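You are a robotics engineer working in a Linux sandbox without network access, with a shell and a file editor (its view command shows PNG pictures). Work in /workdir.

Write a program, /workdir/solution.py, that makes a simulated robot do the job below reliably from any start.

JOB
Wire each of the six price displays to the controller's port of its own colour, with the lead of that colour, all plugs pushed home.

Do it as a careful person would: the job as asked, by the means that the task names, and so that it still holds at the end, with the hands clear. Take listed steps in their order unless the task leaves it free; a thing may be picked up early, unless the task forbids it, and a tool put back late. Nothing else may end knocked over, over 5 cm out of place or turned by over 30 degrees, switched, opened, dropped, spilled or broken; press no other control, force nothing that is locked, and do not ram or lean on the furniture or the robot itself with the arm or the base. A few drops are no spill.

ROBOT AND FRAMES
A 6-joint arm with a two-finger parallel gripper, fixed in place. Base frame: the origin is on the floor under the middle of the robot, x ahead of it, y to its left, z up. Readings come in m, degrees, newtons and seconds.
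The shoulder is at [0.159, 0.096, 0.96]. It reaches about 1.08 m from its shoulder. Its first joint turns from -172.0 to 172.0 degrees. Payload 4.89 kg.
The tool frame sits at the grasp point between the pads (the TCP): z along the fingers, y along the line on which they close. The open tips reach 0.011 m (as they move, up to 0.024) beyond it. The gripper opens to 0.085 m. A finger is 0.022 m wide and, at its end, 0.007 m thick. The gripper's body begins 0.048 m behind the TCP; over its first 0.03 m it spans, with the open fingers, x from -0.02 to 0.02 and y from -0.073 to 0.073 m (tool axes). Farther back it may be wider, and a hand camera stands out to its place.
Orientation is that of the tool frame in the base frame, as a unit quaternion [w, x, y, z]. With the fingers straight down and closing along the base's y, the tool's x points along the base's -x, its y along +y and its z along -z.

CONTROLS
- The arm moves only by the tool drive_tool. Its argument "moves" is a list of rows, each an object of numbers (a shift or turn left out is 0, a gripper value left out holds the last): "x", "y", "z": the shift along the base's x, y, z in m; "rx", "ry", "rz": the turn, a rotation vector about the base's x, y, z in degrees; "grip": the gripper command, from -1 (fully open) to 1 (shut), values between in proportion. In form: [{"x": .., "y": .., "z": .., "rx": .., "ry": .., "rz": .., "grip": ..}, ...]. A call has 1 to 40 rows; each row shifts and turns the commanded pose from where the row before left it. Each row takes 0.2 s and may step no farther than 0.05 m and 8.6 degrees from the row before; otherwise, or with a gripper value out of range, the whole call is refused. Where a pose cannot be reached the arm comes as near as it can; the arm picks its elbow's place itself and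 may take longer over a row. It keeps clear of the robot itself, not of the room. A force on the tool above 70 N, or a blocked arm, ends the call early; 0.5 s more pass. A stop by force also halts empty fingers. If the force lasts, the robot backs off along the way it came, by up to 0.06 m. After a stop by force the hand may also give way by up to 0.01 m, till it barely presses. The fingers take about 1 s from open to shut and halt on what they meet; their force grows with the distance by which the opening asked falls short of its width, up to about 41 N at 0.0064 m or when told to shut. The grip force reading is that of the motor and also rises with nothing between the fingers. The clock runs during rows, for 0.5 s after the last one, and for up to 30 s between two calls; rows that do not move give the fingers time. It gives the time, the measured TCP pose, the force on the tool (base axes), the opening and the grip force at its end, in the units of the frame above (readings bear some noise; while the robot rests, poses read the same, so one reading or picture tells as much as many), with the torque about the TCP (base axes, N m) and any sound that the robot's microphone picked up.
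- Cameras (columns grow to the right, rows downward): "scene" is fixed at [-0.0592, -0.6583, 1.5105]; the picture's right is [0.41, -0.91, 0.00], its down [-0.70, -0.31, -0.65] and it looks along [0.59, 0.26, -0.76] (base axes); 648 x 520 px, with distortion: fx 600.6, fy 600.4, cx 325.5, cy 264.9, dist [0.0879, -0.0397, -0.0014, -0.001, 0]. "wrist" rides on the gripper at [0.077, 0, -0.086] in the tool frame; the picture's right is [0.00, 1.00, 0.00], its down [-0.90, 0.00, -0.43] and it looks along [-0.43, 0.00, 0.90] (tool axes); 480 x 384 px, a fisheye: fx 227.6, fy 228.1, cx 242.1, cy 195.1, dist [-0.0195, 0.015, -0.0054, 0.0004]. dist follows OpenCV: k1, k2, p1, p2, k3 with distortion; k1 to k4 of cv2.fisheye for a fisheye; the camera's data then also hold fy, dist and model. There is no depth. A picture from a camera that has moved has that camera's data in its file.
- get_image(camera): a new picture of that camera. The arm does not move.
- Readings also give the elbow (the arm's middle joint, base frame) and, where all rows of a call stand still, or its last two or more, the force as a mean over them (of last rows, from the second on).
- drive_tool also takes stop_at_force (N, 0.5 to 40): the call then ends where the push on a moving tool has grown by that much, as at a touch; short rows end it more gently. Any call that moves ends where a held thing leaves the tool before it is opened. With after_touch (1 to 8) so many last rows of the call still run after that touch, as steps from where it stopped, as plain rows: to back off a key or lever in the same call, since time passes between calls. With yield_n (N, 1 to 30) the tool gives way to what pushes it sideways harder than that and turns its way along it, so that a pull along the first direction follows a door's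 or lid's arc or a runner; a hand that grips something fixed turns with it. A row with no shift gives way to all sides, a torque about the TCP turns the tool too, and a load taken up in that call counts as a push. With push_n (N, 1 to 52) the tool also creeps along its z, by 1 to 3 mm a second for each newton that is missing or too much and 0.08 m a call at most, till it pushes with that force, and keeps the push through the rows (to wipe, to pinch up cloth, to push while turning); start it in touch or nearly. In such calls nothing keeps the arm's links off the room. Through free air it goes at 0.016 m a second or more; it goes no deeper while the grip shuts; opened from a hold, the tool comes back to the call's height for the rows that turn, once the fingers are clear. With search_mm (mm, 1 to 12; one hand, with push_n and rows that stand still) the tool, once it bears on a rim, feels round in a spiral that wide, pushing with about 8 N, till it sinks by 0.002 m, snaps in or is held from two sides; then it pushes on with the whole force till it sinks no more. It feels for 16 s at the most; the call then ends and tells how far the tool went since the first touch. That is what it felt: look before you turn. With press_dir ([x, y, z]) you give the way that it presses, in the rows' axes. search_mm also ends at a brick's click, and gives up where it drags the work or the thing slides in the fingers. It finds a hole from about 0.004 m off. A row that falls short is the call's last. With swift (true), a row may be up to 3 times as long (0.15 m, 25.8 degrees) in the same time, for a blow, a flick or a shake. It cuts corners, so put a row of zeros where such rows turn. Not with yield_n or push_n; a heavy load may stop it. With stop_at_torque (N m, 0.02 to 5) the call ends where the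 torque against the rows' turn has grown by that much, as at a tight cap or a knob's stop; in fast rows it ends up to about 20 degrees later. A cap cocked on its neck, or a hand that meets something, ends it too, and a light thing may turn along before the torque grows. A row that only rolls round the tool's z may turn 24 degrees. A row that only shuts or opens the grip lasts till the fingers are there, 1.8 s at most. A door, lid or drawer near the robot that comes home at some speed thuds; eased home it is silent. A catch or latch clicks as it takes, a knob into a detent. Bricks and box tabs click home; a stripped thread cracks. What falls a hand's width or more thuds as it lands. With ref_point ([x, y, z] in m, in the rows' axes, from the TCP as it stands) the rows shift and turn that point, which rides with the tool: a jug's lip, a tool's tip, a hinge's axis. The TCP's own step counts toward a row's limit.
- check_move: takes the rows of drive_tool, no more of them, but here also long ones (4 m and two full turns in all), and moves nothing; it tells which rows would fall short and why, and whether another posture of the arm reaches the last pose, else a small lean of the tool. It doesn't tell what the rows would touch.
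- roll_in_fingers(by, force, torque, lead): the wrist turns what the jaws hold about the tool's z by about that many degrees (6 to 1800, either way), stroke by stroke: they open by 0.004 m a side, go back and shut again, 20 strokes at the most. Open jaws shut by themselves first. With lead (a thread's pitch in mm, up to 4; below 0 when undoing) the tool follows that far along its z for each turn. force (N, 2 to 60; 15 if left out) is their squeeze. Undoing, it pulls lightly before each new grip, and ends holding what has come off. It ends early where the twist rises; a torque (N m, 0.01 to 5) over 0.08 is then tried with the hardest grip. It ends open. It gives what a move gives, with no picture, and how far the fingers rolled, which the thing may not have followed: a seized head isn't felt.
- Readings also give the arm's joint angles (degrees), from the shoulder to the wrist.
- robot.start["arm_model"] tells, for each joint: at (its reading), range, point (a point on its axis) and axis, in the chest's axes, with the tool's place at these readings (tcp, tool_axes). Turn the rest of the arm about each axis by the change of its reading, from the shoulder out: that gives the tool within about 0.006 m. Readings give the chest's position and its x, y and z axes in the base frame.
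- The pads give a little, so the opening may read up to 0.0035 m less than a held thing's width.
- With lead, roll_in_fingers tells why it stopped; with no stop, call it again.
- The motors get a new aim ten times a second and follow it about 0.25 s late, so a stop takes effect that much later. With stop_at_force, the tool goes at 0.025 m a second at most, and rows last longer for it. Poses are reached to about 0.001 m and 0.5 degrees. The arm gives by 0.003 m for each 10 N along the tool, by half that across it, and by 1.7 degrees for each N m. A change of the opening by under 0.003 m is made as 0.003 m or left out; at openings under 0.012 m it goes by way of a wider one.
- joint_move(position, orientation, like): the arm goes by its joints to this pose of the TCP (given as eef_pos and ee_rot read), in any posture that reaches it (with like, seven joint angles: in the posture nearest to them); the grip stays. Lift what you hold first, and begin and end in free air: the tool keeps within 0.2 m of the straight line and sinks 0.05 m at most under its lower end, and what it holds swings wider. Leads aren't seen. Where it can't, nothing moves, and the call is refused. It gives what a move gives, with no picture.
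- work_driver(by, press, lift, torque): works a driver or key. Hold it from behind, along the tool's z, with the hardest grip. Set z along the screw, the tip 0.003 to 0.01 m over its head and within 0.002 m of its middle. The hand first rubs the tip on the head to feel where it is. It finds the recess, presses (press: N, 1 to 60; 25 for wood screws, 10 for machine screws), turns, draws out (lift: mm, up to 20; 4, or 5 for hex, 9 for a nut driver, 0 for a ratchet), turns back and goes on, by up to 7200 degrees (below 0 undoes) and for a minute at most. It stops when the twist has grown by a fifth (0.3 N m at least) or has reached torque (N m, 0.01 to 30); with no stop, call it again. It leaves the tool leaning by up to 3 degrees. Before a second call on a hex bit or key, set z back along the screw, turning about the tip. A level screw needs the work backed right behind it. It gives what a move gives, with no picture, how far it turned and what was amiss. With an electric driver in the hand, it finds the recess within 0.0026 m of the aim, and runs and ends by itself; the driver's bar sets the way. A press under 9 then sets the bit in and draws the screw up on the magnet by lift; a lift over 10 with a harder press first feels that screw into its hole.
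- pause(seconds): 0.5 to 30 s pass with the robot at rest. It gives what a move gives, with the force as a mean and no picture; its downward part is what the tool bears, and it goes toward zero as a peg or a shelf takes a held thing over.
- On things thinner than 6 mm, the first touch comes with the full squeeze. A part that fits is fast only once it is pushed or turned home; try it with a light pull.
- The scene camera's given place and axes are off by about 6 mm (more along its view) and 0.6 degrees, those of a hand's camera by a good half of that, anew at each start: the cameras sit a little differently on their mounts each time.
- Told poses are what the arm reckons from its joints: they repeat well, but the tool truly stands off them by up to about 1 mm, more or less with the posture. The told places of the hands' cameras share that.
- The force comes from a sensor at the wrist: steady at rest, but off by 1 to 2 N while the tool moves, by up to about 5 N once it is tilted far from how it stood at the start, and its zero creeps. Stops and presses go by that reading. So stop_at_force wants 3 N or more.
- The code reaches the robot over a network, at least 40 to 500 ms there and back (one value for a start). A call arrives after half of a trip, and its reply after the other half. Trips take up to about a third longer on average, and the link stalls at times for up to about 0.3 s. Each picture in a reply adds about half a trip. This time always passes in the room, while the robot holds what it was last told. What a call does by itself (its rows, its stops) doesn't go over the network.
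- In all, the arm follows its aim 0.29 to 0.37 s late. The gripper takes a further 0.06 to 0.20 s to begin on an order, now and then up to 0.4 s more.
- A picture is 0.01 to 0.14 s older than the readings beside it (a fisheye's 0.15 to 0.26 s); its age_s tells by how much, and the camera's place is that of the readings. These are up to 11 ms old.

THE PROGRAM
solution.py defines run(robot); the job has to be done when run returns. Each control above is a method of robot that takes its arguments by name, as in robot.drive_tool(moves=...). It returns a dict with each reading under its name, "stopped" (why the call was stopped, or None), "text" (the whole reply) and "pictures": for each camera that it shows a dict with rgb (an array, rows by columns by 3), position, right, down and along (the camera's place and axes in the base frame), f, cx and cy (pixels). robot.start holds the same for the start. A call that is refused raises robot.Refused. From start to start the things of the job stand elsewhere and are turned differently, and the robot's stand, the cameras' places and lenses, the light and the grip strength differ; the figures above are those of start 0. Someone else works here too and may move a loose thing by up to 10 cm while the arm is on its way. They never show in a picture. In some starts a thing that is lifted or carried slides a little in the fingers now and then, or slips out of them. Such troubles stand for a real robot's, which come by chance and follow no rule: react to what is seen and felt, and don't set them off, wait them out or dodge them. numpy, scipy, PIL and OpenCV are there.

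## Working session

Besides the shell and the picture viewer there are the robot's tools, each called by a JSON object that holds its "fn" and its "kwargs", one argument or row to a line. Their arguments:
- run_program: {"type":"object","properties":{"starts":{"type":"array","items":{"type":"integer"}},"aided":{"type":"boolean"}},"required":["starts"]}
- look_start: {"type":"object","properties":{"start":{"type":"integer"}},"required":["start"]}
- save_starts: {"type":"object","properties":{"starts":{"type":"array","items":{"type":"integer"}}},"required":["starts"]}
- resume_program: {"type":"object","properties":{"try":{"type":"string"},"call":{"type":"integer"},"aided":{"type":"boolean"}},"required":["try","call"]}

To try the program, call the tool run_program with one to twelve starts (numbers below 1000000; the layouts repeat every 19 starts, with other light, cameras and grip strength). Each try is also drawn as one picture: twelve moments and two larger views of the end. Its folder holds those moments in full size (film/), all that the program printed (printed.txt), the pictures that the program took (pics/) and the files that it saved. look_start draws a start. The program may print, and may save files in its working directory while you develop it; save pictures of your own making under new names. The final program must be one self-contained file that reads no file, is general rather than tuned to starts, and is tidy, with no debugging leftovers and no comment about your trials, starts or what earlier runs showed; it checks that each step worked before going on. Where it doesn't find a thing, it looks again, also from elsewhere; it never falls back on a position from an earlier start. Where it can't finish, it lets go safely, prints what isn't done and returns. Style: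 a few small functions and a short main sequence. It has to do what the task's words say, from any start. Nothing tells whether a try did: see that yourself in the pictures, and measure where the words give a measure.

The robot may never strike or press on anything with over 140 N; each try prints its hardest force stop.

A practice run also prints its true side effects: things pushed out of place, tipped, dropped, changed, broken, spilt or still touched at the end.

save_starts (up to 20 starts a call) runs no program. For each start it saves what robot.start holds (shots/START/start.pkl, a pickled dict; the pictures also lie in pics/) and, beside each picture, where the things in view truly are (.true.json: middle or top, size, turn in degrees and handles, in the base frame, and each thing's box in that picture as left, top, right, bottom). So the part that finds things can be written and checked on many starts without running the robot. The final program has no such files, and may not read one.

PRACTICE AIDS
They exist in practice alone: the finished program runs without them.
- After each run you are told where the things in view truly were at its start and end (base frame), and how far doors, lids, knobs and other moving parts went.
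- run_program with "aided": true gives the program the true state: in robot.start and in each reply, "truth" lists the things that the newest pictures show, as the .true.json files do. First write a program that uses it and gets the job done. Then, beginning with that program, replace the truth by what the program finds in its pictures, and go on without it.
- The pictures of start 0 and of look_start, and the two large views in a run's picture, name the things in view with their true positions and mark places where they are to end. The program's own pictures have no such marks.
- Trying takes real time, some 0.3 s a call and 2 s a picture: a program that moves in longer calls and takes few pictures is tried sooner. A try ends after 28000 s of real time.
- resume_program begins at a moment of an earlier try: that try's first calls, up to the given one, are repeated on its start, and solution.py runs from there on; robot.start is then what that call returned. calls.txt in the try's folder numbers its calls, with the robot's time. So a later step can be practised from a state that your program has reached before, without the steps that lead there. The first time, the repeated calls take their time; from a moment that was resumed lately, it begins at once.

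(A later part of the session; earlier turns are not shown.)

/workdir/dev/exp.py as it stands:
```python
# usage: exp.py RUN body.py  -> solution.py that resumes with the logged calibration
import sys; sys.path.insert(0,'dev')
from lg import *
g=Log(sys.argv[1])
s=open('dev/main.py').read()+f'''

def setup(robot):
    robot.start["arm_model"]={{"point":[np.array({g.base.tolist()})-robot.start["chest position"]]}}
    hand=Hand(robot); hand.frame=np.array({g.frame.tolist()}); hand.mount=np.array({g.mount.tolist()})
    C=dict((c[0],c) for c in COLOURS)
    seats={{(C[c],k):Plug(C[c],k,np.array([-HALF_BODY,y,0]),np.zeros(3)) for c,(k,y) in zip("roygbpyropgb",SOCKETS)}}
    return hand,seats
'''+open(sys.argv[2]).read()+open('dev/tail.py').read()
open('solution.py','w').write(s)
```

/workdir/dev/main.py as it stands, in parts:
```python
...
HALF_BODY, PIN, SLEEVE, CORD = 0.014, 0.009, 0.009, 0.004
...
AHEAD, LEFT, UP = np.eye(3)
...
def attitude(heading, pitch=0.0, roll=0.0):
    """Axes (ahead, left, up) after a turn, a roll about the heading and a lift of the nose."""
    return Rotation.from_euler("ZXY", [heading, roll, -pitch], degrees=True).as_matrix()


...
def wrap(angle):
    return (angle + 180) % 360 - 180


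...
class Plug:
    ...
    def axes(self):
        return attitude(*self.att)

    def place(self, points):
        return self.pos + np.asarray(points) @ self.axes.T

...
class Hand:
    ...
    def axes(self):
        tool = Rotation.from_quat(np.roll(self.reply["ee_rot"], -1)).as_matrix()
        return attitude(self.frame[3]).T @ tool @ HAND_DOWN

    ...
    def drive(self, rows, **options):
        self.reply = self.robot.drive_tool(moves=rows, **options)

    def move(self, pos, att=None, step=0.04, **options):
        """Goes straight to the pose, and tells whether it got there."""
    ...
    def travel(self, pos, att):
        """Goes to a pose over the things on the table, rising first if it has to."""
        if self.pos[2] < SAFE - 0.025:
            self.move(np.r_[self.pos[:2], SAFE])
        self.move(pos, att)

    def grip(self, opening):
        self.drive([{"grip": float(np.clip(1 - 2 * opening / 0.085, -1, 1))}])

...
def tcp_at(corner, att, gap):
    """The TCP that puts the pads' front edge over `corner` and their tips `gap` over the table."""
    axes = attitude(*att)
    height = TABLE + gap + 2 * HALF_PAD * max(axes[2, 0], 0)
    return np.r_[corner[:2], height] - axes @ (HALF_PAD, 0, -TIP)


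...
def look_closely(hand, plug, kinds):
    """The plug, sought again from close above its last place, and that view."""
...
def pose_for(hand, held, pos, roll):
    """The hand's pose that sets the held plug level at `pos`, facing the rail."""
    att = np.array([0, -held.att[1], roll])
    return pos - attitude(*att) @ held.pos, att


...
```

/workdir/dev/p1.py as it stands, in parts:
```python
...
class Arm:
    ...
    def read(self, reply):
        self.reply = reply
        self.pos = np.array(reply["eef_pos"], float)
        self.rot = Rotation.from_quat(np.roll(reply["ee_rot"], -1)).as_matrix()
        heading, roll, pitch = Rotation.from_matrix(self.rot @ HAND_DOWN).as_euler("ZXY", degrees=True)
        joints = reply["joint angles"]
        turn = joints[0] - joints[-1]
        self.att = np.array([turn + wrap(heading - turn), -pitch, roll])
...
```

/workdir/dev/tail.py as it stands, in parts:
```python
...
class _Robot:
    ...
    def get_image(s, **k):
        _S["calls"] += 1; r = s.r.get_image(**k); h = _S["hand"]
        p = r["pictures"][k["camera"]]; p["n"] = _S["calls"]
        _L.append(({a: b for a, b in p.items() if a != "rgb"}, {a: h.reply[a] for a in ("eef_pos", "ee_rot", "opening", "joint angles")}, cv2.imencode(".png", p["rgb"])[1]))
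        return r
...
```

```bash
cd /workdir; grep -n -e get_image runs/010_start0/calls.txt | tail -18 | tr '\n' ';'; cat > dev/e3.py <<'E'
def run(robot):
    hand,seats=setup(robot)
    seat=seats['green','flat']
    held=Plug('green','flat',np.array([3.5,-1.1,-20.5])/1000,np.array([0,-5.,0]))
    B=attitude(hand.frame[3])
    def state():
        p=hand.pos+hand.axes@held.place((.02,0,0))-seat.pos-(.02,0,0)
        return f"{np.round(p*1000,1)} {hand.att[1]-5:.1f} F{np.round(np.array(hand.reply['force'])@B)} {hand.reply.get('heard') or ''}"
    snapped=lambda:'snap' in str(hand.reply.get('heard'))
    for err,extra in((0,{}),(5,{}),(-5,{}),(10,{}),(-9,{}),(10,{'yield_n':3}),(-9,{'yield_n':3}),(15,{'yield_n':3})):
        att=np.array([0,5+err,0]); tip=seat.pos+(.02-.013,0,0)
        for _ in range(2): hand.move(tip-attitude(*att)@held.place((.02,0,0)),att)
        opts=lambda:dict(push_n=22,press_dir=B[:,0].tolist(),ref_point=(B@hand.axes@held.place((.02,0,0))).tolist())
        hand.drive([{}]*3,search_mm=5,**opts()); s=f'err {err} {extra}: '+state()
        for k in range(5):
            if snapped(): break
            w=-B[:,1]*(-np.sign(err) if err else 1)*.8
            hand.drive([dict(rx=w[0],ry=w[1])]*4,**opts(),**extra); s+='\n    '+state()
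        print(s)
        hand.move(hand.pos-.022*AHEAD,step=.004)
        T=[x for x in robot.get_image(camera='wrist')['truth'] if x['name']=='green flat plug'][0]
        print('    true',np.round(((T['centre']-hand.frame[:3])@B-hand.pos)@hand.axes*1000,1),round(90-T['tilt']+hand.att[1]-5,1))
E
python3 dev/exp.py 008_0 dev/e3.py
```

```text
46:46 76.7 s get_image;49:49 80.1 s get_image;52:52 84.3 s get_image;55:55 89.7 s get_image;57:57 91.8 s get_image;59:59 93.9 s get_image;61:61 96.8 s get_image;64:64 100.4 s get_image;66:66 103.5 s get_image;69:69 107.5 s get_image;72:72 112.1 s get_image;75:75 118.4 s get_image;77:77 120.7 s get_image;79:79 122.7 s get_image;81:81 126.0 s get_image;84:84 129.6 s get_image;86:86 133.1 s get_image;89:89 137.1 s get_image;
```

{"fn": "resume_program", "kwargs": {
  "try": "010_start0",
  "call": 64,
  "aided": true
}}

```text
start 0: the program ran to its end; ended at 368 s after 80 calls; force stops 0; side effects: none; picture: runs/011_start0/film.png
truly, at the start (base frame, m): red lead middle [0.707, -0.385, 0.744]; red flat plug middle [0.663, -0.496, 0.746], turned 148.0 degrees; red round plug middle [0.624, -0.474, 0.746], turned 148.0 degrees; orange lead middle [0.705, -0.457, 0.743]; orange flat plug middle [0.746, -0.57, 0.745], turned -172.0 degrees; orange round plug middle [0.703, -0.579, 0.746], turned -169.0 degrees; yellow lead middle [0.551, -0.41, 0.743]; yellow flat plug middle [0.504, -0.52, 0.745], turned 153.0 degrees; yellow round plug middle [0.469, -0.499, 0.746], turned 145.0 degrees; green lead middle [0.182, -0.381, 0.742]; green flat plug middle [0.264, -0.47, 0.745], turned -148.0 degrees; green round plug middle [0.227, -0.493, 0.746], turned -148.0 degrees; blue lead middle [0.618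, -0.45, 0.743]; blue flat plug middle [0.651, -0.567, 0.745], turned -173.0 degrees; blue round plug middle [0.609, -0.57, 0.746], turned 179.0 degrees; purple lead middle [0.44, -0.437, 0.742]
truly, at the end (base frame, m): red lead middle [0.621, -0.392, 0.745]; red flat plug middle [0.646, -0.508, 0.748], turned -147.0 degrees; red round plug middle [0.617, -0.502, 0.746], turned -167.0 degrees; orange lead middle [0.601, -0.486, 0.753]; orange flat plug middle [0.532, -0.606, 0.776], turned 180.0 degrees; orange round plug middle [0.7, -0.565, 0.746], turned -149.0 degrees; yellow lead middle [0.549, -0.409, 0.743]; yellow flat plug middle [0.504, -0.521, 0.745], turned 152.0 degrees; yellow round plug middle [0.469, -0.499, 0.746], turned 145.0 degrees; green lead middle [0.182, -0.381, 0.742]; green flat plug middle [0.263, -0.47, 0.745], turned -148.0 degrees; green round plug middle [0.227, -0.493, 0.746], turned -148.0 degrees; blue lead middle [0.611, -0.451, 0.743]; blue flat plug middle [0.65, -0.567, 0.745], turned -167.0 degrees; blue round plug middle [0.608, -0.569, 0.746], turned -172.0 degrees; purple lead middle [0.44, -0.437, 0.742]
err 0 {}: [7.1 2.8 2.8] -0.9 F[-10.  -1.  -2.] 
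    [7.1 3.  3.4] 1.5 F[-24.  -3.   1.] 
    [6.9 2.9 4. ] 4.6 F[-26.  -4.   2.] 
    [6.9 3.  4.8] 8.0 F[-24.  -3.   3.] 
    [6.7 2.9 5.6] 11.8 F[-22.  -5.   4.] 
    [6.  2.8 6.4] 15.0 F[-25.  -6.   4.] 
    true [-127.9 -203.4   -2.8] 16.2
err 5 {}: [6.6 4.4 5.7] 4.0 F[-9. -8. -4.] 
    [6.9 4.4 5.2] 0.6 F[-21.  -9.  -0.] 
    [6.8 4.4 4.4] -3.0 F[-20. -10.  -3.] 
    [7.  4.6 4. ] -5.3 F[-22.  -6.   0.] 
    [5.4 4.7 3.3] -8.5 F[-23.  -6.  -1.] 
    [3.9 5.  3.1] -11.8 F[-23.  -6.  -2.] 
    true [-116.2 -207.9  -74.9] -11.2
err -5 {}: [ 7.   0.5 -5.5] -5.0 F[-6. -0.  0.] 
    [ 7.   0.5 -5.1] -3.1 F[-22.  -3.   4.] 
    [ 7.1  0.5 -4.6] 0.3 F[-22.  -4.   7.] 
    [ 6.7  0.4 -4.1] 3.4 F[-24.  -6.   8.] 
    [ 6.6  0.4 -3.4] 6.8 F[-23.  -3.   7.] 
    [ 6.3  0.6 -2.8] 9.9 F[-23.  -5.   8.] 
    true [-125.5 -200.5   -1.3] 11.3
err 10 {}: [ 6.3 -2.2  8.5] 8.9 F[-9.  2. -1.] 
    [ 6.8 -2.5  7.5] 5.0 F[-21.   1.  -0.] 
    [ 7.  -2.4  7.2] 1.7 F[-20.   1.  -2.] 
    [ 6.8 -2.4  6.2] -1.8 F[-20.   3.  -7.] 
    [ 7.1 -2.3  5.8] -4.6 F[-19.   4.  -9.] 
    [ 6.1 -2.7  5.4] -7.1 F[-21.   2.  -9.] 
    true [-125.4 -195.5  -69.9] -6.1
err -9 {}: [ 4.7  0.9 -5.4] -8.7 F[-6. -3.  1.] 
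    [ 6.7  1.1 -5. ] -5.6 F[-20.  -5.   4.] 
    [ 6.9  1.1 -4.7] -4.0 F[-23.  -4.   7.] 
    [ 6.9  1.1 -3.8] -0.8 F[-22.  -4.   9.] 
    [ 7.   1.  -3.2] 2.7 F[-23.  -6.   9.] 
    [ 6.5  1.2 -2.6] 5.7 F[-25.  -6.  11.] 
    true [-125.  -202.7  -26. ] 7.0
err 10 {'yield_n': 3}: [ 6.3 -1.2 10.3] 9.5 F[-10.   2.  -0.] 
    [ 6.8 -1.3  9.7] 5.7 F[-18.   2.   1.] 
    [ 6.9 -1.3  8.8] 2.5 F[-19.   1.  -2.] 
    [ 7.1 -1.2  8.2] -0.8 F[-21.   0.  -1.] 
    [ 7.1 -1.   7.5] -4.2 F[-20.   1.  -3.] 
    [ 6.7 -1.1  7.1] -6.4 F[-23.   0.  -3.] 
    true [-124.3 -197.6  -66.5] -5.9
err -9 {'yield_n': 3}: [4.8 4.8 0.9] -9.5 F[-7.  2. -3.] 
    [6.5 4.8 1.6] -6.4 F[-19.  -0.   2.] 
    [7.1 4.5 1.9] -4.1 F[-20.  -2.   3.] 
    [7.  4.7 2.4] -1.4 F[-24.  -0.   3.] 
    [6.9 4.4 3. ] 1.9 F[-24.  -2.   3.] 
    [7.  4.4 3.8] 5.1 F[-25.  -1.   3.] 
    true [-129.2 -203.7  -28.3] 6.7
err 15 {'yield_n': 3}: [7.6 0.8 4.3] 13.2 F[-1. -1.  0.] 
    [7.8 0.6 3.2] 9.4 F[-18.  -2.   1.] 
    [7.7 0.5 2.6] 5.9 F[-21.  -3.   2.] 
    [7.4 0.8 1.8] 2.8 F[-18.  -2.   1.] 
    [7.6 0.6 1. ] -0.8 F[-21.  -1.  -1.] 
    [7.1 0.7 0.1] -4.0 F[-21.   0.  -3.] 
    true [-131.1 -197.6  -51. ] -2.4
```

```bash
cd /workdir; python3 - <<'E'
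s=open('dev/e3.py').read()
s=s.replace("""    held=Plug('green','flat',np.array([3.5,-1.1,-20.5])/1000,np.array([0,-5.,0]))
""","""    hand.grip(.023)
    plug,view=look_closely(hand,Plug('green','flat',np.array((-.15,-.251,0)),np.zeros(3)),['flat','round'])
    att=np.array([wrap(plug.att[0]),5,0]); pos=tcp_at(plug.place((HALF_BODY-.004,0,0)),att,.0007)
    hand.travel(pos+.03*UP,att); hand.move(pos,att,step=.005,stop_at_force=4); hand.grip(0)
    assert hand.opening>.014
    held=Plug('green','flat',np.array([3.5,-1.1,-20.5])/1000,np.array([0,-5.,0]))
    hand.move(hand.pos+.06*UP); hand.move(*pose_for(hand,held,seat.pos+(-.02,0,.025),0))
""")
s=s.replace("for k in range(5):","for k in range(4):").replace("(10,{'yield_n':3}),(-9,{'yield_n':3}),(15,{'yield_n':3})","(10,{'yield_n':3}),(-9,{'yield_n':3})")
open('dev/e3.py','w').write(s)
E
python3 dev/exp.py 008_0 dev/e3.py
```

```text
(no output)
```

{"fn": "resume_program", "kwargs": {
  "try": "008_start0",
  "call": 29,
  "aided": true
}}

```text
start 0: the program ran to its end; ended at 217 s after 53 calls; force stops 0; side effects: pd green lead flat is still touched; picture: runs/012_start0/film.png
truly, at the start (base frame, m): red lead middle [0.707, -0.385, 0.744]; red flat plug middle [0.663, -0.496, 0.746], turned 148.0 degrees; red round plug middle [0.624, -0.474, 0.746], turned 148.0 degrees; orange lead middle [0.705, -0.457, 0.743]; orange flat plug middle [0.746, -0.57, 0.745], turned -172.0 degrees; orange round plug middle [0.703, -0.579, 0.746], turned -169.0 degrees; yellow lead middle [0.551, -0.41, 0.743]; yellow flat plug middle [0.504, -0.52, 0.745], turned 153.0 degrees; yellow round plug middle [0.469, -0.499, 0.746], turned 145.0 degrees; green lead middle [0.182, -0.381, 0.742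]; green flat plug middle [0.264, -0.47, 0.745], turned -148.0 degrees; green round plug middle [0.227, -0.493, 0.746], turned -148.0 degrees; blue lead middle [0.618, -0.45, 0.743]; blue flat plug middle [0.651, -0.567, 0.745], turned -173.0 degrees; blue round plug middle [0.609, -0.57, 0.746], turned 179.0 degrees; purple lead middle [0.44, -0.437, 0.742]
truly, at the end (base frame, m): red lead middle [0.707, -0.385, 0.744]; red flat plug middle [0.663, -0.496, 0.746], turned 148.0 degrees; red round plug middle [0.624, -0.474, 0.746], turned 148.0 degrees; orange lead middle [0.705, -0.457, 0.743]; orange flat plug middle [0.746, -0.57, 0.745], turned -172.0 degrees; orange round plug middle [0.703, -0.579, 0.746], turned -169.0 degrees; yellow lead middle [0.551, -0.41, 0.743]; yellow flat plug middle [0.504, -0.52, 0.745], turned 153.0 degrees; yellow round plug middle [0.469, -0.499, 0.746], turned 145.0 degrees; green lead middle [0.385, -0.458, 0.752]; green flat plug middle [0.463, -0.589, 0.779], turned -180.0 degrees; green round plug middle [0.224, -0.505, 0.746], turned 118.0 degrees; blue lead middle [0.618, -0.45, 0.743]; blue flat plug middle [0.651, -0.567, 0.745], turned -173.0 degrees; blue round plug middle [0.609, -0.57, 0.746], turned 179.0 degrees; purple lead middle [0.44, -0.437, 0.742]
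err 0 {}: [2.  0.3 0.1] -1.4 F[-1. -1.  0.] snap
    true [  2.2   0.5 -19.4] -0.4
err 5 {}: [2.  0.2 0.6] 3.5 F[-2. -0.  0.] snap
    true [  3.    0.2 -20.2] -0.2
err -5 {}: [ 0.3  0.3 -0.1] -5.2 F[-1. -1. -0.] 
    [2.2 0.5 0.2] -3.0 F[-19.  -3.   5.] snap
    true [  3.    0.2 -20.1] -0.1
err 10 {}: [-4.   0.1 -0.1] 9.5 F[-6. -4.  2.] 
    [-4.1  0.1 -0.3] 5.9 F[-21.  -5.   5.] 
    [-1.6  0.4 -0.2] 2.5 F[-19.  -2.   3.] 
    [ 2.4  0.6 -0.4] -0.9 F[-19.  -4.   5.] snap
    true [  2.    0.4 -19. ] -1.8
err -9 {}: [-2.5  0.4 -0.3] -9.4 F[-1.  0.  1.] 
    [-0.5  0.4 -0.4] -7.1 F[-18.  -2.   3.] 
    [ 2.3  0.5 -0.6] -4.0 F[-20.  -2.   5.] snap
    true [  2.6   0.4 -19. ] -1.1
err 10 {'yield_n': 3}: [-4.2  0.6 -1.1] 9.5 F[-10.  -3.   1.] 
    [-4.2  0.4 -0.9] 6.0 F[-21.  -2.   3.] 
    [-3.8  0.4 -1. ] 2.8 F[-19.  -1.   2.] 
    [ 2.2  0.6 -0.9] -0.1 F[-8. -1.  1.] snap
    true [  2.3   0.5 -19.2] -2.7
err -9 {'yield_n': 3}: [-2.6  0.5 -1. ] -9.4 F[-1.  0.  2.] 
    [ 2.   0.4 -1.3] -6.9 F[-11.   1.   0.] snap
    true [  2.6  -0.2 -19.3] -3.1
```

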